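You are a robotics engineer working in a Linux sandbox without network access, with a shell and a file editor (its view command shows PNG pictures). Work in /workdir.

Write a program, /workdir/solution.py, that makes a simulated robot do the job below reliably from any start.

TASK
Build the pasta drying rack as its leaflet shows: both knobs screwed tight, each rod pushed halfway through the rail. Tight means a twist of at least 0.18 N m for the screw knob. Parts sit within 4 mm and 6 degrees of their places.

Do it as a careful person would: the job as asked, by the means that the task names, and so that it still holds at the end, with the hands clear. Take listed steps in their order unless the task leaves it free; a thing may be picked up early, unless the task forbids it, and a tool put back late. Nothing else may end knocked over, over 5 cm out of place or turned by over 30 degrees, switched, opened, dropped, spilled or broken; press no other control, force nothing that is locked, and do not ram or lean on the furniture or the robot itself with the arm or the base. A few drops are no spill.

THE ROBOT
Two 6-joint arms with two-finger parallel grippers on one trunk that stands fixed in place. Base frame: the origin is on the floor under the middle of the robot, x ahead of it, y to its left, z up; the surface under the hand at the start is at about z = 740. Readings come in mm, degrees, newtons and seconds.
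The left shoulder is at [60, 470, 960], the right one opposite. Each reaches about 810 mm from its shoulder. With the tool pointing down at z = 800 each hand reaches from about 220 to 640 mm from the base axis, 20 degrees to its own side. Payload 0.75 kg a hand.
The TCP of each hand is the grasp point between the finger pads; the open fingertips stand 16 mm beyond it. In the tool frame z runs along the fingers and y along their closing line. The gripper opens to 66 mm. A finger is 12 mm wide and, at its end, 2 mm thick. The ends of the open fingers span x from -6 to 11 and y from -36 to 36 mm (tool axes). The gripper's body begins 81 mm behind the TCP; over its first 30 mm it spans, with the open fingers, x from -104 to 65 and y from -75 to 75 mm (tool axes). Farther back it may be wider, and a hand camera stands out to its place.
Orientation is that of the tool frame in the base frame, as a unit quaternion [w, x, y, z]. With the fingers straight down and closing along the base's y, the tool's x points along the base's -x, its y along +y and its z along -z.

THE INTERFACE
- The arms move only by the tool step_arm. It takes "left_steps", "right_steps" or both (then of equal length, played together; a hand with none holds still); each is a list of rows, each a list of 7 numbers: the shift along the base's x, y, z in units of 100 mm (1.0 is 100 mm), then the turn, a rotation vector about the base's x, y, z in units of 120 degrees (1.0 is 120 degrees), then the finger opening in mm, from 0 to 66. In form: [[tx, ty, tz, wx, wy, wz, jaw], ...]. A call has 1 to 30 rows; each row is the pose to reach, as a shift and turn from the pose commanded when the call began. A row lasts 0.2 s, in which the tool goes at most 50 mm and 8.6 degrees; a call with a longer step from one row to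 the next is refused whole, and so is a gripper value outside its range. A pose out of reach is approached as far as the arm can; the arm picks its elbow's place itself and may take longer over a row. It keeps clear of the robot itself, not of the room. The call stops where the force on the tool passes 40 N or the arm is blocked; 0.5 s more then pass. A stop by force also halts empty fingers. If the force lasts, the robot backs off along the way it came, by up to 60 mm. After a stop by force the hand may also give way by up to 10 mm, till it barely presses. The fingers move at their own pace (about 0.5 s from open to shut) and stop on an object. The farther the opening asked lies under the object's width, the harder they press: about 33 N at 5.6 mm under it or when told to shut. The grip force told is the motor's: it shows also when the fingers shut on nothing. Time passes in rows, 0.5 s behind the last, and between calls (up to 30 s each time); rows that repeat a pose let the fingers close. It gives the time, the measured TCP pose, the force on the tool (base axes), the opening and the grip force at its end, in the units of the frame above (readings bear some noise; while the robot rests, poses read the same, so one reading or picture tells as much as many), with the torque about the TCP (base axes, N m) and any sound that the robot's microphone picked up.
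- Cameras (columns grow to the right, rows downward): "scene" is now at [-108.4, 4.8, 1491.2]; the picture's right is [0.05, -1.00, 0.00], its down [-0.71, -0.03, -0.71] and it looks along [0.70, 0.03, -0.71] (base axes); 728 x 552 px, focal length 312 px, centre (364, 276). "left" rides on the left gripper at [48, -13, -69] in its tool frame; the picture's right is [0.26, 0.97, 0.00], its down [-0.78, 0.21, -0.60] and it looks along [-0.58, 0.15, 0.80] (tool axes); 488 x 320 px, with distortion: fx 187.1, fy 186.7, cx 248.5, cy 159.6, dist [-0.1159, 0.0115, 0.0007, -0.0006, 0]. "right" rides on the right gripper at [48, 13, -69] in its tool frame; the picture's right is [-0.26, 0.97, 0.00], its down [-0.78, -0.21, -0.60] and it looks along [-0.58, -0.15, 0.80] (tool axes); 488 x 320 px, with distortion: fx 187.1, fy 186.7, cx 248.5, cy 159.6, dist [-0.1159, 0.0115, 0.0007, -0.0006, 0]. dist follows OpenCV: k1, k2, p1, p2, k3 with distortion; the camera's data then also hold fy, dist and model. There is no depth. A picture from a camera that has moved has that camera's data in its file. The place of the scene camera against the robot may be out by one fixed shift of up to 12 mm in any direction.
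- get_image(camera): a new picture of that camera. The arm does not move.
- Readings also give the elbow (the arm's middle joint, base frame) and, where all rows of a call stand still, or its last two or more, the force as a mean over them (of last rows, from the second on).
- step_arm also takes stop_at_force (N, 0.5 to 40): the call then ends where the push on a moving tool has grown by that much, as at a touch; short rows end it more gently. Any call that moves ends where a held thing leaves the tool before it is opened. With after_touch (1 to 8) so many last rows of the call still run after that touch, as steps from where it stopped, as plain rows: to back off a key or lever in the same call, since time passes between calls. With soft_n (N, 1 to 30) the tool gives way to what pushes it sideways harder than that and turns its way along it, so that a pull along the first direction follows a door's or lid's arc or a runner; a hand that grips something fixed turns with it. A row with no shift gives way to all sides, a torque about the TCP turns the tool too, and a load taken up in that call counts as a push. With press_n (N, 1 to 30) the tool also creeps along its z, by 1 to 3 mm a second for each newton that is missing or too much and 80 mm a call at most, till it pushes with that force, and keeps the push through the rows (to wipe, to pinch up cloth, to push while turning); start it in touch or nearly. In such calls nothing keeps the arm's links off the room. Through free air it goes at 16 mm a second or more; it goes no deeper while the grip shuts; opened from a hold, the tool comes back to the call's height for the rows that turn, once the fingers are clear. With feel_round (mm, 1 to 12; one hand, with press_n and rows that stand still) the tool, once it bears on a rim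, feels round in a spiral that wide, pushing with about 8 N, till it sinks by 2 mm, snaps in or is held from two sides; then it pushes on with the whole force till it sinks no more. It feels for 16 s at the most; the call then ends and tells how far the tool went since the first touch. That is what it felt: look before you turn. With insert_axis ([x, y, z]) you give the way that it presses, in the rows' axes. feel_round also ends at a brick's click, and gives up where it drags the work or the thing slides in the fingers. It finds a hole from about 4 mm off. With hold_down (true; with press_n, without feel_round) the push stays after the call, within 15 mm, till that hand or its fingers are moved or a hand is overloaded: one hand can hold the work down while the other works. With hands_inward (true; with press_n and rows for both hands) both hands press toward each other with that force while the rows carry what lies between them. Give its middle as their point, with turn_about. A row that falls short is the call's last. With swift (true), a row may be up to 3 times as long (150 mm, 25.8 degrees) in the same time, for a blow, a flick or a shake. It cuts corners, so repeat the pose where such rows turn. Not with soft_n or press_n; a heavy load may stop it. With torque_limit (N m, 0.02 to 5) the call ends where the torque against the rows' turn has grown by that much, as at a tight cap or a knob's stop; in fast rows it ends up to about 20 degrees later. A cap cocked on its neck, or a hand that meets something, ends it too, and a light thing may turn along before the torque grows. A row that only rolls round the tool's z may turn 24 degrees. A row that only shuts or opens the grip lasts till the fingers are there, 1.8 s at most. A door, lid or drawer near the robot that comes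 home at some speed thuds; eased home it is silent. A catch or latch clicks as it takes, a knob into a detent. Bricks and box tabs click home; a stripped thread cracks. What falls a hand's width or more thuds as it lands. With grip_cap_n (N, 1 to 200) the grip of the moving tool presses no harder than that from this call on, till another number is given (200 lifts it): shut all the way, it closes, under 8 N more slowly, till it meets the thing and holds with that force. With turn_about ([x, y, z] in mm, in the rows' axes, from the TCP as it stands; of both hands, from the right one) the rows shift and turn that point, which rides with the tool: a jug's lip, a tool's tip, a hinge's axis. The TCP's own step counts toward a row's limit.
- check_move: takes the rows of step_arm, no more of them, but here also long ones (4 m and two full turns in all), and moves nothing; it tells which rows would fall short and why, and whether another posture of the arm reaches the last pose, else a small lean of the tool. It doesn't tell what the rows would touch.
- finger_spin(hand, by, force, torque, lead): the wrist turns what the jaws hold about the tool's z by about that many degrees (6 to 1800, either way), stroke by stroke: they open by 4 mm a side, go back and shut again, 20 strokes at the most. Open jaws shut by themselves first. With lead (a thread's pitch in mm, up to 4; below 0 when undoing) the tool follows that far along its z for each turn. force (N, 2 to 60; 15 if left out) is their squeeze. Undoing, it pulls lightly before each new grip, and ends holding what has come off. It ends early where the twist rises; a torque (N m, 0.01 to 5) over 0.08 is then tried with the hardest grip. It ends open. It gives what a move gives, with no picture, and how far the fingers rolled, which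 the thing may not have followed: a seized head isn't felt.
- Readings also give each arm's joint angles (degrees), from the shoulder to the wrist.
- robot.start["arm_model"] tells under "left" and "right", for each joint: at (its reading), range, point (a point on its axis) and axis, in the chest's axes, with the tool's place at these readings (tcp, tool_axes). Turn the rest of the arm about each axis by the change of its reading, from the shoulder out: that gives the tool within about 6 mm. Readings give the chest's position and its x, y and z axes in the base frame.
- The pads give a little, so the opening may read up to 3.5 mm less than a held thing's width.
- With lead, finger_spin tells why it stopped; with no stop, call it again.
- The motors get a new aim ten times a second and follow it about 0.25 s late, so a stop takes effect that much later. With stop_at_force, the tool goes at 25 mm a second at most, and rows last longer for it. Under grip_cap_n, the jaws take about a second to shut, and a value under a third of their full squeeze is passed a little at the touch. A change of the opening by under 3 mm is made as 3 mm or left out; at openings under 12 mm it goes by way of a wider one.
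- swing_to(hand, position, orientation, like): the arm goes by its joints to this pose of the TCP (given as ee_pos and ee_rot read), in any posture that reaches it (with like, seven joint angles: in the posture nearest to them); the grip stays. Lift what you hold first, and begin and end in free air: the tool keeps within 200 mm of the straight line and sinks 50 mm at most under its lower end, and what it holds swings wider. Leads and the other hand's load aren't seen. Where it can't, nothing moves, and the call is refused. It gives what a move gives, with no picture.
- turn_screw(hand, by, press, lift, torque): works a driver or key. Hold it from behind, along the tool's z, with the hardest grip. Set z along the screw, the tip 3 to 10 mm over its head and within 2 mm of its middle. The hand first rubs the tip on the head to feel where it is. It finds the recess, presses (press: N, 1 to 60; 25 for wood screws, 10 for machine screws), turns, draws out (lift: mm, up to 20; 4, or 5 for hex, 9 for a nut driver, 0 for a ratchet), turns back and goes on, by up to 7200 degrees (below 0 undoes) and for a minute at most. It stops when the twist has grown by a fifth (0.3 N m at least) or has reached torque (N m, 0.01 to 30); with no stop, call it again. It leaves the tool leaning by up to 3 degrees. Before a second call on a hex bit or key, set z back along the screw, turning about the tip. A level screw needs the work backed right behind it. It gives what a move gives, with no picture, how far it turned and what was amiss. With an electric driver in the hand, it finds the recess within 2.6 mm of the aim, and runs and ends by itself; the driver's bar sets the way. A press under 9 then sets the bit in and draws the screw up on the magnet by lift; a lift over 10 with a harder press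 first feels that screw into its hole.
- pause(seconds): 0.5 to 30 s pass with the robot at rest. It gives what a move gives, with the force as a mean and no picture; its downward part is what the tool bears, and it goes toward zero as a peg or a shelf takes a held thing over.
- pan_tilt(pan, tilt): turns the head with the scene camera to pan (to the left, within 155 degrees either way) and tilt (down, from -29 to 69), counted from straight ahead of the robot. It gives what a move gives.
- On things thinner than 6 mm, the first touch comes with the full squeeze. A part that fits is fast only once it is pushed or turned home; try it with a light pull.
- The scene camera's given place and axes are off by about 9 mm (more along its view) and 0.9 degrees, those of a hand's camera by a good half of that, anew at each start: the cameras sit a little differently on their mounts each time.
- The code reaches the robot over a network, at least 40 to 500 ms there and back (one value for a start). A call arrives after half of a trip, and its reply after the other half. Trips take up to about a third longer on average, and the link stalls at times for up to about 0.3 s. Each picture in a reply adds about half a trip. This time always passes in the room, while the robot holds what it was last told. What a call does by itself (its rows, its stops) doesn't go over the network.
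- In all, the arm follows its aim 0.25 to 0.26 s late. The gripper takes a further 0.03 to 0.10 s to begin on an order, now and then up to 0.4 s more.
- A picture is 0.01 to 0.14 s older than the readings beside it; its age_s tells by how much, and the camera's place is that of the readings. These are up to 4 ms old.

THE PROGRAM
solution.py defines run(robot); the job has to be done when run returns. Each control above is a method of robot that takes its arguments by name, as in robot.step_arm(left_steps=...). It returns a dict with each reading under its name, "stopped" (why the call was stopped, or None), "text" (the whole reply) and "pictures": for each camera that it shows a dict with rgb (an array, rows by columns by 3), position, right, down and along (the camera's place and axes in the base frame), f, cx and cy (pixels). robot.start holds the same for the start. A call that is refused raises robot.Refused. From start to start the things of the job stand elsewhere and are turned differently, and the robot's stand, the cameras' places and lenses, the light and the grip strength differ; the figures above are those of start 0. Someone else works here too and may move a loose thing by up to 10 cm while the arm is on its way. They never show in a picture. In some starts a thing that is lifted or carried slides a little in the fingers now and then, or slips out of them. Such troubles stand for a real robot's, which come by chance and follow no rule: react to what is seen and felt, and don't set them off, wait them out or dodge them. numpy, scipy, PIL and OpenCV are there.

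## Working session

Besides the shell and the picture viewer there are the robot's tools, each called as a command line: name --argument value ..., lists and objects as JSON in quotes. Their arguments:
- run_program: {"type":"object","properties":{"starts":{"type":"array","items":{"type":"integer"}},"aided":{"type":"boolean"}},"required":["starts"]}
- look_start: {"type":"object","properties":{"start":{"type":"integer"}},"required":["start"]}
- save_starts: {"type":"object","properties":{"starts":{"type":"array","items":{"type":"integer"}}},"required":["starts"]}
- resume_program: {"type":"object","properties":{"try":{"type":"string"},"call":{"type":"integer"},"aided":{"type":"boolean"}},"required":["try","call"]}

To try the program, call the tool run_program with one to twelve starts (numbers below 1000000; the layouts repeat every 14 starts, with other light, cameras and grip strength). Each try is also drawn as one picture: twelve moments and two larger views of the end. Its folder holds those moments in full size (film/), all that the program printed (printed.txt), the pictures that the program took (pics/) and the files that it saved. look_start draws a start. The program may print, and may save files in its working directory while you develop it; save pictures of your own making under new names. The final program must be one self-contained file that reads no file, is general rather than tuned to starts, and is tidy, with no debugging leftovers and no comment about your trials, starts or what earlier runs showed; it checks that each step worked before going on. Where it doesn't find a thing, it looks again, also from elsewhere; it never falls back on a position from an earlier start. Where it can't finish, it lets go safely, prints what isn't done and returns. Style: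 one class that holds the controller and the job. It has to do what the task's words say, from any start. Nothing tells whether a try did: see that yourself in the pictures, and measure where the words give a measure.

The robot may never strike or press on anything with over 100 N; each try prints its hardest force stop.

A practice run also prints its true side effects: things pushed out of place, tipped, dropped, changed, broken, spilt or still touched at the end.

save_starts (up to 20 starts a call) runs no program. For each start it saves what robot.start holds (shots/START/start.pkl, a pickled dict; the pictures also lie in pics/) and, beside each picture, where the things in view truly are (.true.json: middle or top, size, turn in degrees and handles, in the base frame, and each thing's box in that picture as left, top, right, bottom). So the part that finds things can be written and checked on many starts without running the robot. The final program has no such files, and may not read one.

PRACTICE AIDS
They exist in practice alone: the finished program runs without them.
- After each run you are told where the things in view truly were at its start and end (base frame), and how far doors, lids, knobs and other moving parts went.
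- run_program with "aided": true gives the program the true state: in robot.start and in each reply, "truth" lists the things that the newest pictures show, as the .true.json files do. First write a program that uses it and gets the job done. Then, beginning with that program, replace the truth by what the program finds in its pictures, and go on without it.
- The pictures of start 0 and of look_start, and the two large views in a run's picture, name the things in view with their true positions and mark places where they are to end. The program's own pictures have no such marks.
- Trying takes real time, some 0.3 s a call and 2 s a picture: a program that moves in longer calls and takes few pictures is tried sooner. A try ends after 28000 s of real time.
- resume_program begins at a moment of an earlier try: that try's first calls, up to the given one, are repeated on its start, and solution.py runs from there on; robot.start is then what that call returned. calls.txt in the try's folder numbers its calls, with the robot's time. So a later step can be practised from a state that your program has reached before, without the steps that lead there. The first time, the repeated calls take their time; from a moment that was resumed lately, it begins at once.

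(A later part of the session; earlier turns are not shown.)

```bash
cd /workdir; cat src/d_job.py src/f_hand.py
```

```text
    # ------------------------------------------------------------ getting to know the scene

    def wake_up(self):
        """Lifts both hands and takes them out of the head camera's way."""
        for hand in HANDS:
            self.aim[hand] = tool_pose(hand, self.q[hand])
            rise = np.linspace(0, max(1, 1080 - self.aim[hand][2, 3]), 5)[1:]
            self.send(hand, pose(np.outer(rise, Z)) @ self.aim[hand])
        for hand in HANDS:
            self.swing(hand, HOME)
        self.read(self.robot.pan_tilt(pan=4, tilt=50))

    def swing(self, hand, q):
        """Goes by the joints to a posture; afterwards the commanded pose is known exactly."""
        T = tool_pose(hand, q)
        *xyz, w = Rotation.from_matrix(T[:3, :3]).as_quat().tolist()
        self.read(self.robot.swing_to(hand=hand, position=T[:3, 3].tolist(), orientation=[w, *xyz],
                                      like=np.insert(q, 2, 0).tolist()))
        self.aim[hand] = tool_pose(hand, self.q[hand]) if self.reply["stopped"] else T

    def missing(self, kind):
        return [n for n in (f"{kind} {k + 1}" for k in range(SHAPES[kind].count)) if n not in self.parts()]

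    def enter(self, kind, views, way=0):
        """Searches pictures, the last one the newest, for missing parts of a kind that lie in one of its ways."""
        missing, lies = self.missing(kind), SHAPES[kind].lies[way:]
        for name, T in zip(missing, self.search(kind, views, len(missing), lies[0]) if missing and lies else []):
            if kind == "base" and name in self.nodes:
                T = min(T @ turns(Z, 2), key=lambda option: gap(option, self.nodes[name].T)[1])
            level = 0.5 if kind == "rod" else 0.05
            fit = self.fit(views[-1], kind, T, self.resting(T, 3, level) + self.leeway(views[-1], T), self.surroundings())
            clear = fit.share > 0.6 and fit.matched >= 20
            self.add(name, None, T, self.resting(T, 20 if clear else 5, level), kind)
            if clear:
                self.fuse(name, "shot", inv(views[-1].T) @ fit.about, fit.information, fit.gradient)
                self.refresh(views[-1])

    def forget(self, names):
        """Gives up what is known of parts, and of what is mounted on them, unless that is the base."""
        for name in names:
            self.forget([n for n in self.mounted() if self.nodes[n].parent == name != "base 1"])
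            self.nodes[name].kind = None
            self.tight.discard(name)

    def find(self, views, way):
        """Searches for missing parts of all kinds, till no more turn up."""
        known = self.parts()
        for kind in SHAPES:
            self.align(views)
            self.enter(kind, views, way)
            self.forget([n for n in self.loose("rod") if self.buried(n)])
            self.place_rest()
        if self.parts() != known:
            self.find(views, way)

    def buried(self, name):
        """Whether a rod is thought to lie inside a thicker part, and so is only a side of that."""
        points = carry(self.where(name), SHAPES["rod"].inside)
        return any((np.abs(carry(inv(T), points)) < half).all(1).mean() > 0.3
                   for T, half in self.boxes(self.loose("rail") + self.loose("post"), 4))

    def orient(self, name, views):
        """Turns a post that lies on the table end for end if the pictures show its stud at the other end."""
        T, boxes = self.where(name), self.surroundings(name)[0]

        def contrast(T):
            values = []
            for view in views:
                across = np.outer(np.arange(-9, 10, 1.5), unit(np.cross(T[:3, 2], T[:3, 3] - view.T[:3, 3])))
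                points = carry(T, lattice([0], [0], (160, 168, 176)))[:, None] + across
                local = carry(inv(view.T), points)
                if in_picture(view.lens, local).all() and not hidden(points, view.T[:3, 3], boxes, view.balls).any():
                    values.append(np.median(sample(view.image, project(view.lens, local)).mean(-1).std(1)))
            return np.mean(values or 0.06)

        flipped = T @ pose(POST_HEIGHT * Z, 180 * X)
        if T[2, 2] < 0.5 and contrast(flipped) > contrast(T):
            self.add(name, None, flipped, self.resting(flipped, 2), "post")

    def check_lie(self, name, views):
        """Takes a rail or knob to lie in whichever of its ways these pictures bear out best; from afar they look alike."""
        kind, now, around = self.nodes[name].kind, self.where(name), self.surroundings(name)
        middle = SHAPES[kind].inside.mean(0, keepdims=True)
        headings = turns(Z, 8) if kind == "knob" else about(Z, [np.arctan2(now[1, 0], now[0, 0]) / DEG])
        options = [pose((carry(now, middle) - carry(T, middle))[0] * [1, 1, 0] + TABLE * Z) @ T
                   for lie in SHAPES[kind].lies for T in headings[:1 if abs(lie[2, 2]) == 1 else None] @ lie]
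        rated = [self.polish(kind, T, views, around) for T in [now] + options]
        log("   lie", name, [(round(r.T[2, 2], 1), round(r.worth), round(r.share, 2), round(r.wrong, 2)) for r in rated])
        best = max(rated, key=lambda option: option.worth)
        if best.worth > rated[0].worth + 10 and best.T[:3, 2] @ now[:3, 2] < 0.9:
            self.add(name, None, best.T, self.resting(best.T, 2), kind)

    def fence(self):
        """Shuts off the room beside and behind the parts, where the wall and the leaflets stand."""
        points = np.vstack([[[500, 480, 0]]] + [carry(self.where(n), SHAPES[self.nodes[n].kind].inside) for n in self.parts()])
        self.fixtures["wall"] = (pose((400, points[:, 1].max() + 290, 1200)), np.array([900, 200, 500]))
        for y in (-500, 500):
            far = points[points[:, 1] * y > -25000, 0].max(initial=600)
            self.fixtures[f"back {y}"] = (pose((far + 255, y, TABLE)), np.array([200, 500, 290]))

    def place_rest(self):
        """Enters the rest that rods lie on, as wide as it may be on either side of them."""
        rods = np.array([T for n in self.loose("rod") for T in [self.where(n)] if T[2, 3] > TABLE + 12])
        if len(rods):
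            yaw = np.angle(((rods[:, 0, 0] + 1j * rods[:, 1, 0])**2).sum(), deg=True) / 2
            T = pose([*rods[:, :2, 3].mean(0), TABLE], yaw * Z)
            across = carry(inv(T), rods[:, :3, 3])[:, 1]
            T, half = T @ pose((across.max() + across.min()) / 2 * Y), max(200 - np.ptp(across) / 2, 110)
            self.fixtures["rest"] = (T, np.array([76, half, 2]))
            for s in (-1, 1):
                self.fixtures[f"rest, comb {s}"] = (T @ pose(70 * s * X), np.array([7, half, 18]))

    def note_clutter(self, views):
        """Enters boxes round whatever else these pictures show on the table."""
        self.fixtures = {n: box for n, box in self.fixtures.items() if not n.startswith("clutter")}
        xs, ys = np.arange(240, 800, 5), np.arange(-650, 550, 5)
        cells, shown, bare = lattice(xs, ys, [TABLE + 8]), 0, 0
        for view in views:
            local = carry(inv(view.T), cells)
            shows = in_picture(view.lens, local) & ~hidden(cells, view.T[:3, 3], self.boxes(self.parts(), 4), view.balls)
            colours = sample(view.image, project(view.lens, local).reshape(len(ys), -1, 2)).reshape(-1, 3)
            shown, bare = shown + shows, bare + (shows & looks_like(BARE, colours))
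        taken = (bare < 0.4 * shown) & (shown > 2) & (self.room([])(cells @ [1, 1j, 0]) > 25)
        blobs = cv2.findContours(taken.reshape(len(ys), -1).astype(np.uint8), cv2.RETR_EXTERNAL, cv2.CHAIN_APPROX_NONE)[0]
        for k, blob in enumerate(blobs):
            if len(blob) > 3:
                centre, size, yaw = cv2.minAreaRect(blob * 5)
                self.fixtures[f"clutter {k}"] = (pose((xs[0] + centre[0], ys[0] + centre[1], TABLE), yaw * Z),
                                                 np.r_[np.array(size) / 2 + 6, 45])

    def tour(self, hand, points, distance, stops, ceiling=0):
        """Looks at points and at the base from postures that differ much, which also calibrates the arm.

        The arm stays above a ceiling, under which things may stand that aren't known yet.
        """
        base = [carry(self.where(n), SHAPES["base"].inside) + 15 * Z for n in self.parts("base")]
        views, count, weights = [], len(points), np.ones(len(points))

        def worth(view):
            novelty = min(self.effort(view.q - np.array(self.visited[hand][-6:])).min(), 2.5)
            return (np.average(view.shows[:count], weights=weights) + 0.02 * view.shows[count:].sum()
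                    + 0.2 * novelty - 0.03 * view.effort)

        self.go_home(OTHER[hand])
        self.fixtures["unknown"] = (pose((600, 0, TABLE)), np.array([400, 1000, ceiling]))
        try:
            for _ in range(stops):
                view = self.visit(hand, self.viewpoints(hand, np.vstack([points] + base), distance, (40, 90), 35), worth)
                if view:
                    weights[view.shows[:count]] *= 0.3
                    self.visited[hand].append(view.q)
                    views.append(self.look(hand))
                    self.enter("base", views[-1:])
            self.go_home(hand)
        finally:
            del self.fixtures["unknown"]
        return views

    def overview(self):
        """Pictures of the whole table from above whatever may stand on it."""
        views = []
        for hand in HANDS:
            self.look(hand, [])
            table = lattice(np.arange(300, 780, 75), SIDE[hand] * np.arange(-30, 500, 75), [TABLE + 40])
            views += self.tour(hand, table, (360, 500), 3, 250)
        return views + [self.look("scene")]

    def inspect(self, names):
        """Pictures of these parts from near by."""
        views = []
        for hand in HANDS:
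            mine = [n for n in names if self.where(n)[1, 3] * SIDE[hand] > 0 or self.nodes[n].parent or n == "base 1"]
            if mine:
                points = np.vstack([carry(self.where(n), SHAPES[self.nodes[n].kind].inside[::3]) + 25 * Z for n in mine])
                views += self.tour(hand, points, (200, 320), min(len(mine) + 1, 3), 190 * bool(self.missing("post")))
        return views

    def prune(self, views):
        """Forgets the parts that these pictures show not to be where they are thought to be."""
        self.align(views)
        for name in self.parts():
            fits = [view.fits[name] for view in views if name in view.fits]
            share, wrong = self.tally(fits)
            if name in self.mounted():
                gone = self.parts("base") and (name in self.suspects or wrong > 0.05) and not self.probe(name, views)
            else:
                gone = sum(fit.shown for fit in fits) > 60 and (wrong > 0.12 or share < 0.55)
            if gone:
                self.forget([name])
        for view in views:
            view.fits = {n: fit for n, fit in view.fits.items() if n in self.parts()}
        self.suspects.clear()

    def probe(self, name, views):
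        """Searches for a mounted part all along the way into its seat; tells whether it may be there."""
        seat, kind, around = self.seats[name], self.nodes[name].kind, self.surroundings(name)
        lefts = np.arange(-seat.depth if kind == "rod" else -6, seat.depth, 6)
        sigma = np.r_[1.5 + 2 * np.abs(seat.way), 1, 1, 1]
        places = seat.T @ pose(np.outer(-lefts, seat.way))
        fits = [[self.fit(view, kind, T, np.diag(sigma**2), around) for view in views] for T in self.where(seat.host) @ places]
        best = max(range(len(fits)), key=lambda k: sum(fit.score for fit in fits[k]))
        share, wrong = self.tally(fits[best])
        if share > 0.6 and gap(places[best], self.nodes[name].T)[0] > 5:
            self.add(name, seat.host, places[best], sigma, kind)
            self.inspect([name])
        return share > 0.6 or wrong < 0.12

    def scan(self):
        """Looks over the table with all cameras, forgets parts that are gone and finds missing ones."""
        self.forget(self.suspects.intersection(self.loose()))
        for attempt in range(4):
            self.fence()
            for hand in HANDS:
                self.go_home(hand)
            if attempt == (0 if self.unrest > 2 else 2):
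                self.uncalibrate()
                self.forget(self.loose())
            view = self.look("scene", self.parts("base"))
            self.forget([n for n, fit in view.fits.items() if not fit.seen or fit.share < 0.6])
            self.enter("base", [view])
            views = self.overview()
            self.prune(views)
            anchored = {view.camera for view in views for n, fit in view.fits.items() if n == "base 1" and fit.seen}
            if not anchored.issuperset(HANDS):
                continue
            views = [view for view in views if view.base is not None and np.trace(view.doubt[3:, 3:]) < 2.5**2]
            known = self.parts()
            for way in range(3):
                self.find(views, way)
            self.fence()
            self.align(views)
            self.note_clutter(views)
            views += self.inspect([n for n in self.parts() if n not in known])
            self.prune(views)
            for name in set(self.loose("post")) - set(known):
                self.orient(name, views)
            for name in self.loose("rail") + self.loose("knob"):
                self.check_lie(name, views)
            if not any(self.missing(kind) for kind in SHAPES):
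                return

    # ------------------------------------------------------------ handling parts

    def access(self, hand, tools, opening, ignore=()):
        """How awkward it is to come to these tool poses, or to leave them, along the fingers."""
        return self.strain(hand, tools, opening, ignore) + self.strain(hand, tools @ pose(-BACK * Z), opening, ignore, 18)

    def choose(self, name, hands, hold, places, stand_off, place_costs=0.0):
        """The best hand, grip and place for taking a part to one of these places, or None."""
        options, tools = [], self.where(name) @ hold.grips
        for hand in hands:
            pick = 1 + tools[:, 2, 2] + self.access(hand, tools, hold.opening) + self.strain(hand, pose(50 * Z) @ tools, hold.opening)
            pick += self.rng.uniform(0, self.unrest, len(pick))
            good = np.argsort(pick)[:np.isfinite(pick).sum()]
            good = np.r_[good[:15], self.rng.permutation(good[15:])[:45]]
            ends = places[:, None] @ hold.grips[good]
            total = pick[good] + np.reshape(place_costs, (-1, 1))
            total = (total + self.access(hand, ends, hold.opening, [name])
                     + self.strain(hand, pose(stand_off) @ ends, hold.opening, [name]))
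            if np.isfinite(total).any():
                place, k = np.unravel_index(total.argmin(), total.shape)
                options.append(SimpleNamespace(cost=total.min(), name=name, hand=hand, hold=hold,
                                               grip=hold.grips[good[k]], place=place))
        return cheapest(options)

    def landmarks(self, name):
        """The parts that fix the camera's pose, and last the one that is looked for."""
        return [n for n in self.parts() if n != name and self.nodes[n].kind in ("base", "rail", "post")
                and self.nodes[n].parent not in HANDS] + [name]

    def sight(self, hand, name, slack):
        """Looks at a part that the hand is near, and which may have been shifted by about so much."""
        play = self.resting(self.where(name), slack, spin=slack * (3 if name.startswith("post") else 1))
        if not self.look(hand, self.landmarks(name), {name: play}).fits[name].seen:
            self.suspects.add(name)
            raise Setback(f"the {name} is not where it was")

    def take(self, plan):
        """Closes the hand on a part, after two looks at it from near by; returns the grip made."""
        name, hand = plan.name, plan.hand

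        def goal(back):
            T = self.where(name) @ plan.grip
            tips = carry(T, lattice((-6, 11), (-plan.hold.opening / 2, plan.hold.opening / 2), [16]))
            return pose(max(TABLE + 0.5 - tips[:, 2].min(), 0) * Z) @ T @ pose(-back * Z)

        self.jaw[hand] = OPEN
        hovers = np.array([goal(back) for back in (80, 60, 40)])
        self.travel(hand, self.reach(hand, hovers[(self.strain(hand, hovers, OPEN) + [0, 1, 2]).argmin()]))
        self.sight(hand, name, 3)
        self.jaw[hand] = plan.hold.opening
        self.glide(hand, goal(32), 20)
        self.sight(hand, name, 2)
        self.glide(hand, goal(16))
        self.settle(hand, goal(16), (1.2, 1.2, 4))
        if not self.glide(hand, goal(0), 6):
            raise Setback(f"the hand met something on its way to the {name}")
        self.settle(hand, goal(0), (1.5, 1.5, 2))
        if not self.pinch(hand, plan.hold):
            self.suspects.add(name)
            raise Setback(f"the hand missed the {name}")
        return plan.grip @ nudge(twist(inv(self.where(name) @ plan.grip) @ self.where(hand)) * [1, 0, 1, 0, 1, 0])

    def pinch(self, hand, hold):
        self.width[hand] = hold.width
        self.set_jaw(hand, 0)
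        return self.grips(hand) and self.opening[hand] < hold.width + 3

    def grips(self, hand):
        """Whether the fingers are still kept apart by the place that they were to pinch."""
        return self.opening[hand] > max(self.width[hand] - 5, 2.5)

    def grasp(self, plan):
        """Takes a part, which from now on goes with the hand."""
        self.add(plan.name, plan.hand, inv(self.take(plan)), np.zeros(6), self.nodes[plan.name].kind)
        slot = self.nodes[plan.name].slot
        self.P[slot, slot] = self.slip(plan.name, 1.5)

    def fetch(self, plan):
        """Takes a part and lifts it."""
        self.grasp(plan)
        self.glide(plan.hand, pose(15 * Z) @ self.where(plan.hand), 6)
        self.glide(plan.hand, pose(35 * Z) @ self.where(plan.hand), 15)
        self.check_grip(plan.name, [plan.hand])

    def slip(self, name, size):
        """Covariance of a part's slip between the pads."""
        A = adjoint(inv(self.nodes[name].T) @ pose(PAD))
        return A @ np.diag(np.square(np.array([1, 0.2, 1, 0.4, 1.5, 0.4]) * size)) @ A.T

    def check_grip(self, name, cameras):
        """Sees how a part now sits in the fingers; returns all the parts that were seen."""
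        node, seen, missed = self.nodes[name], set(), False
        if not self.grips(node.parent):
            raise Setback(f"the {name} has slipped out")
        for camera in cameras:
            view = self.look(camera, self.landmarks(name), {name: self.slip(name, 2.5)})
            if not view.fits[name].seen:
                view.fits.update(self.track(view, [name], {name: self.slip(name, 7)}))
            seen |= {n for n, fit in view.fits.items() if fit.seen}
            missed |= view.fits[name].wrong > 0.25
        if missed and name not in seen:
            self.suspects.add(name)
            raise Setback(f"the {name} has shifted in the fingers")
        return seen

    def let_go(self, hand, opening):
        self.set_jaw(hand, opening)
        self.glide(hand, self.where(hand) @ pose(-20 * Z), 7)
        self.glide(hand, self.where(hand) @ pose((20 - BACK) * Z), 15)

    def arcs(self, name, tools):
        """For each tool pose, shifts that lead down to it round the far end of the held part, in case that hangs down."""
        node, angles = self.nodes[name], np.linspace(90, 0, 30)[:, None] * DEG
        lever = max(PAD - carry(node.T, SHAPES[node.kind].balls[:, :3]), key=np.linalg.norm) * (name in self.suspects)
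        levers = (tools[:, :3, :3] @ lever * [1, 1, 0])[:, None]
        return pose(levers * (np.cos(angles) - 1) + np.linalg.norm(levers, axis=-1, keepdims=True) * np.sin(angles) * Z)

    def set_down(self, name, places, costs):
        """Stands the held part at the best of these places on the table; tells whether the hand can get to one."""
        node = self.nodes[name]
        hand, tools = node.parent, pose(3 * Z) @ places @ inv(node.T)
        opening, arcs = max(self.width[hand] + 20, 36), self.arcs(name, tools)
        costs = (costs + self.access(hand, tools, opening)
                 + self.strain(hand, pose(42 * Z) @ arcs[:, ::6] @ tools[:, None], opening).max(1))
        if np.isinf(costs.min()):
            return False
        place, arc = places[costs.argmin()], arcs[costs.argmin()]

        def goal(height):
            return pose(height * Z) @ place @ inv(node.T)

        self.travel(hand, self.reach(hand, arc[0] @ goal(45)))
        self.look(hand, self.landmarks(name), {name: self.slip(name, 3)})
        if name in self.suspects:
            self.set_jaw(hand, 0, LIGHT_GRIP)
            self.glide(hand, arc[0] @ goal(10), 6)
            self.follow(hand, arc @ goal(10), 8)
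        self.glide(hand, goal(10))
        self.glide(hand, goal(-1.5), 4, push=-1.0 * Z)
        T = pose([*self.where(name)[:2, 3] - place[:2, 3], 0]) @ place
        self.add(name, None, T, self.resting(T, 2), node.kind)
        self.let_go(hand, opening)
        self.sight(hand, name, 1)
        return True

    def free_places(self, name, wish, lie):
        """Free places on the table for a part, and their costs, of which wish gives a share."""
        kind, room, n = self.nodes[name].kind, self.room([name]), 3000
        spots = self.rng.uniform([240, -450, TABLE], [620, 450, TABLE], (n, 3))
        yaws, spins = self.rng.uniform(-180, 180, (2, n, 1))
        places = pose(spots, yaws * Z) @ lie @ pose(turn=spins * SHAPES[kind].axis)
        free = room(carry(places, SHAPES[kind].inside) @ [1, 1j, 0]).min(1)
        way = np.linalg.norm(spots - self.where(name)[:3, 3], axis=1)
        costs = wish(places) + 2 * np.maximum(1 - free / 90, 0) + way / 600 + 100 * (free < 25)
        best = np.argsort(costs)[:120]
        return places[best], costs[best]

    def relocate(self, name, wish):
        """Moves a part to a free spot of the table, if a hand can; wish gives a cost for each place."""
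        shape = SHAPES[self.nodes[name].kind]
        for lie in shape.stands:
            places, costs = self.free_places(name, wish, lie)
            plan = cheapest(self.choose(name, HANDS, hold, places, 45 * Z, costs) for hold in shape.holds)
            if plan:
                self.fetch(plan)
                if not self.set_down(name, places, costs):
                    self.put_down(name)
                return True
        return False

    def bring_near(self, kind, hands, wish=lambda places: 0):
        """Moves a loose part of a kind to where these hands have it within good reach."""
        if not any(self.relocate(name, lambda places: self.within_reach(hands, places) + wish(places))
                   for name in sorted(self.loose(kind), key=lambda n: self.within_reach(hands, self.where(n)[None])[0])):
            raise Setback(f"no {kind} is within reach")

    def put_down(self, name):
        """Puts a held part on the table, wherever the hand can."""
        hand, shape = self.nodes[name].parent, SHAPES[self.nodes[name].kind]
        if not any(self.set_down(name, *self.free_places(name, lambda places: self.within_reach([hand], places), lie))
                   for lie in shape.stands + shape.lies):
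            raise Setback(f"there is no place for the {name}")

    @staticmethod
    def within_reach(hands, places):
        """A cost for places, by how far they lie from the best ground of all these hands.

        A part that lies on its side is best turned with its top toward the arm.
        """
        return np.max([((np.linalg.norm(way, axis=1) - 450) / 90)**2 + 3 * (places[:, :2, 2] * unit(way)).sum(1)
                       for hand in hands for way in [places[:, :2, 3] - SHOULDER[hand][:2]]], 0)

    def drag(self, end, centres, directions):
        """Drags the base through these poses by one socket; tells whether a hand can do that."""
        hold, rack, options = SHAPES["base"].holds[0], ["base 1"] + self.mounted(), []
        track = pose(np.c_[centres.real, centres.imag, np.full(len(centres), TABLE)],
                     np.outer(np.angle(directions, deg=True), Z))
        grips = pose(end * SOCKET_X * X) @ hold.grips
        for hand in HANDS:
            tools = self.where("base 1") @ grips
            cost = (1 + tools[:, 2, 2] + self.access(hand, tools, hold.opening) + self.access(hand, track[-1] @ grips, hold.opening, rack)
                    + 2 * self.strain(hand, track[:, None] @ grips, hold.opening, rack).max(0))
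            cost[np.abs(np.diff(self.reach(hand, track[:, None] @ grips), axis=0)).max((0, 2), initial=0) > 40] = np.inf
            options.append(SimpleNamespace(cost=cost.min(), name="base 1", hand=hand, hold=hold, grip=grips[cost.argmin()]))
        plan = cheapest(options)
        if plan.cost == np.inf:
            return False
        hand, grip = plan.hand, self.take(plan)
        self.follow(hand, track @ grip, 12, DRAG * unit((track[-1] @ grip - self.where(hand))[:3, 3]) + 2 * Z)
        d = twist(self.where(hand) @ inv(grip))
        T = pose([d[0], d[1], TABLE], d[5] * Z)
        self.add("base 1", None, T, self.resting(T, 5), "base")
        self.let_go(hand, hold.opening)
        self.look("scene", self.landmarks("base 1"))
        self.sight(hand, "base 1", 1)
        return True

    def move_base(self):
        """Drags the base a stroke nearer to where both arms can work, or moves a knob out of its way."""
        rack, knobs = ["base 1"] + self.mounted(), self.loose("knob")
        plans, bold = self.drag_plans(rack), self.drag_plans(rack + knobs)
        if bold[0][0] + 3 < plans[0][0]:
            swept = np.concatenate([np.ravel(z + u * np.linspace(-110, 110, 6)[:, None]) for _, z, u in bold[0][1]]
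                                   + [[complex(*self.where("base 1")[:2, 3])]])

            def distance(places):
                return np.abs(places[:, 0, 3, None] + 1j * places[:, 1, 3, None] - swept).min(1)

            name = min(knobs, key=lambda n: distance(self.where(n)[None])[0])
            if self.relocate(name, lambda places: np.minimum(*(self.within_reach([h], places) for h in HANDS))
                             + np.maximum(140 - distance(places), 0) / 10):
                return
        for _, strokes in plans[:60]:
            if not strokes:
                break
            if self.drag(*strokes[0]):
                return
        self.bench = self.where("base 1")
```

```bash
cd /workdir; cat src/g_build.py src/z_run.py
```

```text
    # ------------------------------------------------------------ putting parts together

    def offsets(self, name):
        """How far a part's tips are from their places, in its seat's frame."""
        seat = self.seats[name]
        return carry(inv(self.where(seat.host) @ seat.T) @ self.where(name), seat.tips) - seat.tips

    def left(self, name):
        """How far a part still has to go along its way, by the tip that lags most."""
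        return -(self.offsets(name) @ self.seats[name].way).min()

    def misplaced(self, name):
        """Whether a part is short of home; a rod can also have gone too far."""
        return abs(self.left(name)) > 2.5 if name.startswith("rod") else self.left(name) > 3.5

    def scatter(self, name, covariance=None):
        """How uncertain a part's tips are against its seat: across its way, and along it."""
        seat = self.seats[name]
        if covariance is None:
            covariance = self.doubt(name, seat.host)
        tips = np.array([(A @ covariance @ A.T)[:3, :3] for tip in seat.tips for A in [adjoint(pose(-tip))]])
        along = tips @ seat.way @ seat.way
        return np.sqrt([(np.trace(tips, axis1=1, axis2=2) - along).max(), along.max()])

    def observe(self, name):
        """Posts the free hand where its camera tells most about how a held part meets its seat."""
        seat, hand, T = self.seats[name], self.nodes[name].parent, self.where(name)
        poses = [self.aim_at(name, left) for left in np.linspace(0, seat.depth + 30, 3)]
        claimed = np.vstack([self.q[hand], self.reach(hand, np.array(poses + [poses[0] @ pose(-50 * Z)]))])
        known = inv(self.doubt(name, seat.host))
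        shown = {n: (self.nodes[n].kind, self.where(n), self.surroundings(n)) for n in [name] + seat.guides}

        def information(view, n):
            weight, J = self.contour(view, *shown[n])[3:]
            pull = J.T @ weight / 0.4**2
            A = (J.T * weight) @ J / 0.4**2 - np.outer(pull, pull) / (weight.sum() / 0.4**2 + 16)
            to_part = adjoint(inv(shown[n][1]) @ T)
            return to_part.T @ self.temper(view, A, len(J)) @ A @ to_part * (len(J) > 20) + 1e-4 * np.eye(6)

        def worth(view):
            noise = inv(information(view, name)) + inv(sum(information(view, n) for n in seat.guides))
            across, along = self.scatter(name, inv(known + inv(noise)))
            return -np.hypot(across, along) - 0.015 * view.effort

        mouth = carry(self.where(seat.host) @ seat.T @ pose(-seat.depth * seat.way), seat.tips)
        points = np.vstack([mouth, carry(T, seat.tips)])
        self.visit(OTHER[hand], self.viewpoints(OTHER[hand], points, (120, 260), (10, 70), 25, claimed[~np.isnan(claimed[:, 0])]), worth)

    def aim_at(self, name, left):
        """The tool pose that brings the held part so far short of its seat.

        Once the part has entered, the seat guides it, and only a slip along its way counts.
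        """
        seat, grip = self.seats[name], self.nodes[name].T
        if seat.entered is not None:
            grip = seat.entered @ pose((inv(seat.entered) @ grip)[:3, 3] @ seat.way * seat.way)
        return self.where(seat.host) @ seat.T @ pose(seat.lead - left * seat.way) @ inv(grip)

    def measure(self, name, limits=np.inf):
        """How far a held part is seen to be short of its seat, looking from new sides till it is so certain."""
        hand, guides = self.nodes[name].parent, self.seats[name].guides
        seen = self.check_grip(name, [hand, OTHER[hand]])
        for _ in range(2):
            if name not in seen or seen.isdisjoint(guides) or (self.scatter(name) > limits).any():
                self.observe(name)
                seen |= self.check_grip(name, [OTHER[hand]])
        if name not in seen or seen.isdisjoint(guides):
            self.suspects |= {name} - seen
            raise Setback(f"the {name} can't be seen along with its seat")
        log("   offset", self.offset(name), "sd", self.scatter(name).round(2).tolist())
        return self.left(name)

    def advance(self, name, left, pace, push=None, limits=np.inf):
        """Moves the held part to so far short of its seat; returns how far short it is seen to be."""
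        hand, goal = self.nodes[name].parent, self.aim_at(name, left)
        if np.isnan(self.reach(hand, goal)[0]):
            raise Setback(f"the {name} can't be brought to its place in this grip")
        self.glide(hand, goal, pace, push)
        return self.measure(name, limits)

    def back_out(self, name):
        """Draws a held part straight back till it is clear of its seat; one that is tilted would jam and is first set level."""
        seat, hand = self.seats[name], self.nodes[name].parent
        way, seat.entered = self.where(seat.host)[:3, :3] @ seat.T[:3, :3] @ seat.way, None
        if np.ptp(self.offsets(name) @ seat.way) > 4:
            self.glide(hand, self.aim_at(name, self.left(name) + 2), 3, 0 * Z)
        self.glide(hand, pose((self.left(name) - seat.depth - 25) * way) @ self.where(hand), 6, 0 * Z)

    def insert(self, plan, **seat):
        """Fetches a part and slides it into a seat.

        The seat is a pose T on a host. The part gets there along a way (in its own frame), by a
        depth, with its tips ahead; the guides are the parts that show where it has to go in.
        After a miss, the aim is given a lead to the other side.
        """
        name, hand, depth = plan.name, plan.hand, seat["depth"]
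        seat = self.seats[name] = SimpleNamespace(hold=plan.hold, entered=None, lead=np.zeros(3), **seat)
        self.fetch(plan)
        self.travel(hand, self.reach(hand, self.aim_at(name, depth + 30)))
        self.check_grip(name, [hand])
        for attempt in range(9):
            if attempt % 2 == 0:
                self.observe(name)
            self.advance(name, depth + 16, 10, limits=(0.8, 1.5))
            self.advance(name, depth + 5, 6)
            grip = self.nodes[name].T
            if self.advance(name, depth - 7, 3, 0 * Z) < depth - 2.7:
                seat.entered = grip
                if self.slide(name) if name.startswith("rod") else self.push_home(name):
                    return self.release(name)
            miss = self.offsets(name).mean(0)
            seat.lead = np.clip(seat.lead - 0.4 * (miss - miss @ seat.way * seat.way), -1.5, 1.5)
            self.back_out(name)
        raise Setback(f"the {name} does not go in")

    def push_home(self, name):
        """Pushes the held part the rest of its way; tells whether it got there."""
        return any(self.advance(name, -beyond, 5, 0 * Z) < 2 for beyond in (4, 8, 12))

    def slide(self, name):
        """Slides a rod along in a light grip, which slips before the rod can jam and tip the rack.

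        Tells whether the rod is far enough in to stay.
        """
        node, seat = self.nodes[name], self.seats[name]
        self.set_jaw(node.parent, 0, LIGHT_GRIP)
        for _ in range(10):
            left = self.left(name)
            if abs(left) < 1.2 or np.linalg.norm((inv(seat.entered) @ node.T)[:3, 3]) > 14:
                break
            step = np.clip(left + 0.5 * np.sign(left), -35, 35)
            self.P[node.slot, node.slot] += np.diag(np.square([0.5 + 0.06 * abs(step), 0, 0, 0, 0, 0]))
            self.advance(name, left - step, 6, 0 * Z, (np.inf, 1 if abs(left) < 35 else 3))
        if self.left(name) < seat.depth - 25:
            return True
        self.set_jaw(node.parent, 0)
        return False

    def release(self, name):
        """Lets go of a part that is in its seat, and sees how it stays there."""
        seat, node = self.seats[name], self.nodes[name]
        hand, seat.entered = node.parent, None
        self.glide(hand, self.where(hand), 5, 0 * Z)
        self.add(name, seat.host, self.relative(name, seat.host)[0], np.r_[1 + np.abs(seat.way), 1, 1, 1], node.kind)
        if node.kind == "post":
            # Its foot stands on the socket's floor, which no picture shows.
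            self.fuse(name, seat.host, seat.T, np.diag([2, 2, 100, 0, 0, 0]), np.zeros(6))
        self.let_go(hand, seat.hold.opening)
        if not any([self.look(camera, self.landmarks(name)).fits[name].seen for camera in (hand, OTHER[hand])]):
            self.suspects.add(name)
            raise Setback(f"the {name} did not stay in its place")
        log("   final", self.offset(name), self.scatter(name))

    def reseat(self, name):
        """Takes a part that sits short of its seat, or beyond it, and slides it there."""
        seat = self.seats[name]
        plan = self.choose(name, HANDS, seat.hold, (self.where(seat.host) @ seat.T)[None], 0 * Z)
        if plan is None:
            raise Setback(f"the {name} is out of place and out of reach")
        self.grasp(plan)
        seat.entered = inv(self.where(plan.hand)) @ self.where(seat.host) @ seat.T @ pose(-self.left(name) * seat.way)
        self.observe(name)
        if not (self.slide(name) if name.startswith("rod") else self.push_home(name)):
            self.back_out(name)
            raise Setback(f"the {name} does not go home")
        self.release(name)

    def set_post(self):
        taken = [np.sign(self.seats[n].T[0, 3]) for n in self.mounted("post")]
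        seats = np.concatenate([pose((s * SOCKET_X, 0, SOCKET_FLOOR)) @ turns(Z, 4) for s in (-1, 1) if s not in taken])
        places, depth = self.where("base 1") @ seats, COLLAR_TOP - SOCKET_FLOOR
        plan = cheapest(self.choose(n, HANDS, SHAPES["post"].holds[0], places, (depth + 30) * Z, -places[:, 1, 3] / 100)
                        for n in self.loose("post"))
        if plan is None:
            return self.bring_near("post", ["right"])
        self.insert(plan, host="base 1", T=seats[plan.place], way=-Z, depth=depth,
                    tips=lattice((-13, 13), (-13, 13), [0]), guides=["base 1"])

    def set_rail(self):
        a, b = sorted((carry(self.nodes[n].T, STUD_TOP * Z[None])[0] for n in self.parts("post")), key=lambda p: p[0])
        middle = [*(a + b)[:2] / 2, SOCKET_FLOOR + POST_HEIGHT + RAIL_HEIGHT / 2]
        seats = pose(middle, np.arctan2(b[1] - a[1], b[0] - a[0]) / DEG * Z) @ turns(Z, 2)
        depth = STUD_TOP - POST_HEIGHT
        plan = self.choose("rail 1", HANDS, SHAPES["rail"].holds[0], self.where("base 1") @ seats, (depth + 30) * Z)
        if plan is None:
            return self.bring_near("rail", ["right"])
        self.insert(plan, host="base 1", T=seats[plan.place], way=-Z, depth=depth,
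                    tips=lattice((-SOCKET_X, SOCKET_X), [0], [-RAIL_HEIGHT / 2]), guides=self.parts("post"))

    def set_knob(self):
        """Puts a knob on a free stud, as far as it goes without turning; the left knob is meant for the left stud."""
        taken = [self.nodes[n].parent for n in self.mounted("knob")]
        seats = [(n, pose((KNOB_SEAT + THREAD) * Z) @ T) for n in self.parts("post") if n not in taken for T in turns(Z, 12)]
        places, depth = np.array([self.where(n) @ T for n, T in seats]), STUD_TOP - KNOB_SEAT - THREAD
        ys = {n: self.where(n)[1, 3] for n in self.loose("knob")}
        plan = cheapest(self.choose(n, HANDS, SHAPES["knob"].holds[0], places, (depth + 30) * Z,
                                    -np.clip((y - np.mean(list(ys.values()))) * places[:, 1, 3] / 1e4, -1, 1)) for n, y in ys.items())
        if plan is None:
            return self.bring_near("knob", HANDS)
        host, T = seats[plan.place]
        self.insert(plan, host=host, T=T, way=-Z, depth=depth, tips=np.zeros((1, 3)), guides=[host, "rail 1"])

    def tighten(self, name):
        """Screws a knob down in long strokes of the wrist, then twists it till the fingers slip."""
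        hold, host = SHAPES["knob"].holds[0], self.nodes[name].parent
        upright = hold.grips[hold.grips[:, 2, 2] < -0.999]
        height = np.clip(self.nodes[name].T[2, 3] - KNOB_SEAT, 0, THREAD)

        def goal(grip, above=0):
            return self.where(host) @ pose((KNOB_SEAT + height + above) * Z) @ grip

        hand = min(HANDS, key=lambda h: self.strain(h, goal(upright), 44, [name]).min())
        wound = np.abs(self.reach(hand, goal(upright, 40))[:, 5] - SIDE[hand] * STROKE / 2)
        grip = upright[np.nan_to_num(wound, nan=999).argmin()]
        self.go_home(OTHER[hand])
        self.jaw[hand] = hold.opening
        self.travel(hand, self.reach(hand, goal(grip, 40)))
        self.sight(hand, name, 0.5)
        self.glide(hand, goal(grip, 20))
        self.glide(hand, goal(grip), 6)
        snug = False
        for _ in range(14):
            self.settle(hand, goal(grip), (1.2, 1.2, 2))
            if not self.pinch(hand, hold):
                break
            if snug:
                torque = np.mean([self.roll(hand, 8, 4)[0] for _ in range(4)][1:])
                log("   torque", torque, self.opening[hand], twist(inv(goal(grip)) @ self.where(hand)))
                if torque > TIGHT:
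                    self.tight.add(name)
                    break
            else:
                torque, stopped = self.roll(hand, STROKE, torque_limit=0.2)
                snug = torque > 0.15 or stopped
                height = 0 if snug else max(height - STROKE / 360, 0)
                log("   stroke", self.reply["time"], self.reply[hand + "_wrist_torque"], self.opening[hand], twist(inv(goal(grip)) @ self.where(hand)))
            self.set_jaw(hand, 44)
            self.roll(hand, twist(inv(self.where(hand)) @ goal(grip) @ about(Z, STROKE / 2))[5] - STROKE / 2)
        self.add(name, host, pose((KNOB_SEAT + height) * Z), [0.3, 0.3, 2, 0.3, 0.3, 0.1], "knob")
        self.let_go(hand, hold.opening)
        self.sight(hand, name, 0.5)
        log("   final", twist(self.nodes[name].T))
        if name not in self.tight:
            raise Setback(f"the {name} does not get tight")

    def set_rod(self):
        """Pushes a rod halfway through the rail, filling the holes from right to left."""
        rail, depth, rolls = self.where("rail 1"), ROD_HALF + 13, np.arange(-15, 16, 5)
        front = about(Z, -90 * np.sign(rail[1, 0]))
        taken = [round((inv(front) @ self.seats[n].T)[1, 3] / HOLE_PITCH) for n in self.mounted("rod")]
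        hole = min(k for k in range(-3, 4) if k not in taken)
        seats, plans = front @ pose(hole * HOLE_PITCH * Y) @ about(X, rolls), []
        for name in self.loose("rod"):
            for hold, flip in zip(SHAPES["rod"].holds, turns(Z, 2)):
                plans.append(self.choose(name, ["left"], hold, rail @ seats @ flip, -(depth + 30) * (rail @ front)[:3, 0],
                                         0.3 * (rolls / 15)**2 + self.where(name)[1, 3] / 60))
                if plans[-1]:
                    plans[-1].flip = flip
        plan = cheapest(plans)
        if plan is None:
            return self.bring_near("rod", ["left"], lambda places: 4 * places[:, 1, 0]**2)
        self.insert(plan, host="rail 1", T=seats[plan.place] @ plan.flip, way=plan.flip[:3, 0], depth=depth,
                    tips=carry(plan.flip, ROD_HALF * X[None]), guides=["rail 1"])

    # ------------------------------------------------------------ the job

    def withdraw(self, hand):
        """Gets a hand out of whatever it was at, puts down what it holds, and takes it home."""
        self.regain()
        held = [n for n in self.parts() if self.nodes[n].parent == hand]
        seat = self.seats.get(held[0]) if held else None
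        if seat and seat.entered is not None and self.left(held[0]) < max(seat.depth - 25, 8):
            self.suspects.update(held)
            self.release(held[0])
        elif held and self.grips(hand):
            self.set_jaw(hand, 0)
            if seat and np.linalg.norm(self.offsets(held[0]).mean(0)) < seat.depth + 20:
                self.back_out(held[0])
            self.put_down(held[0])
        elif self.clearance(hand, self.q[hand], self.obstacles(hand)) < 25 or self.jaw[hand] == 0:
            self.forget(held)
            self.let_go(hand, min(self.opening[hand] + 14, OPEN) if self.jaw[hand] == 0 else self.jaw[hand])
        self.jaw[hand] = OPEN
        self.go_home(hand)

    def recover(self):
        for hand in sorted(HANDS, key=lambda h: self.jaw[h] == 0):
            self.withdraw(hand)
        self.scan()

    def gauge(self, name, views):
        """Takes the median of what these pictures tell of how far a rod is through; one alone may mistake its end."""
        T, doubt = self.where(name), np.diag(np.square([4, 1, 1, 0.1, 0.5, 0.5]))
        fits = [fit for view in views for fit in [self.fit(view, "rod", T, doubt, self.surroundings(name))] if fit.shown]
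        shifts = np.array([(inv(T) @ fit.T)[0, 3] for fit in fits])
        weights = [1 / (1 + inv(fit.information + inv(doubt))[0, 0]) - 1 / (1 + doubt[0, 0]) for fit in fits]
        self.nodes[name].T = self.nodes[name].T @ pose(min([0, *shifts], key=lambda s: np.abs(s - shifts) @ weights) * X)

    def verify(self):
        """Looks the finished rack over from both sides."""
        for name in self.mounted("rod"):
            slot = self.nodes[name].slot
            self.P[slot.start, slot.start] += 9
        views = self.inspect(self.parts())
        self.align(views)
        for name in self.mounted("rod"):
            self.gauge(name, views)
        self.suspects = {n for n in self.mounted() if not any(view.fits[n].seen for view in views) or self.scatter(n)[1] > 1.5}
        log("   verify", {n: np.r_[self.offset(n), self.scatter(n)].round(1).tolist() for n in self.mounted()}, self.suspects)
        self.prune(views)

    def next_step(self):
        """What there is to do next, by the leaflet's order; None when the rack is built."""
        if "base 1" in self.parts() and np.any(np.array(gap(self.bench, self.where("base 1"))) > [25, 8]):
            return self.move_base
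        for name in self.mounted():
            if name.startswith("knob") and name not in self.tight:
                return lambda: self.tighten(name)
            if self.misplaced(name):
                return lambda: self.reseat(name)
        for kind, step in (("post", self.set_post), ("rail", self.set_rail), ("knob", self.set_knob), ("rod", self.set_rod)):
            if len(self.mounted(kind)) < SHAPES[kind].count:
                return step if self.loose(kind) and "base 1" in self.parts() else self.scan
        return None

    def unfinished(self):
        missing = [f"{shape.count - len(self.mounted(kind))} {kind}(s) not mounted" for kind, shape in SHAPES.items()
                   if kind != "base" and len(self.mounted(kind)) < shape.count]
        return (missing + [f"{n} not tight" for n in self.mounted("knob") if n not in self.tight]
                + [f"{n} out of place" for n in self.mounted() if self.misplaced(n)])

    def run(self):
        self.wake_up()
        self.work(self.scan)

    def work(self, step):
        setbacks = 0
        while setbacks < 16 and self.reply["time"] < PATIENCE:
            try:
                mounted = len(self.mounted())
                step()
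                self.unrest *= len(self.mounted()) <= mounted
                checked, step = step == self.verify, self.next_step()
                if step is None and checked:
                    break
                step = step or self.verify
            except Exception as trouble:
                log("SETBACK", trouble, "" if isinstance(trouble, (Setback, self.robot.Refused)) else _tb.format_exc())
                print("Setback:", trouble)
                step, setbacks, self.unrest = self.recover, setbacks + 1, self.unrest + 0.7
        for hand in HANDS:
            try:
                self.withdraw(hand)
            except Exception as trouble:
                print("Setback:", trouble)
        print("Not done: " + ", ".join(self.unfinished()) if self.unfinished() else "The rack is built.")


def run(robot):
    PastaRack(robot).run()
```

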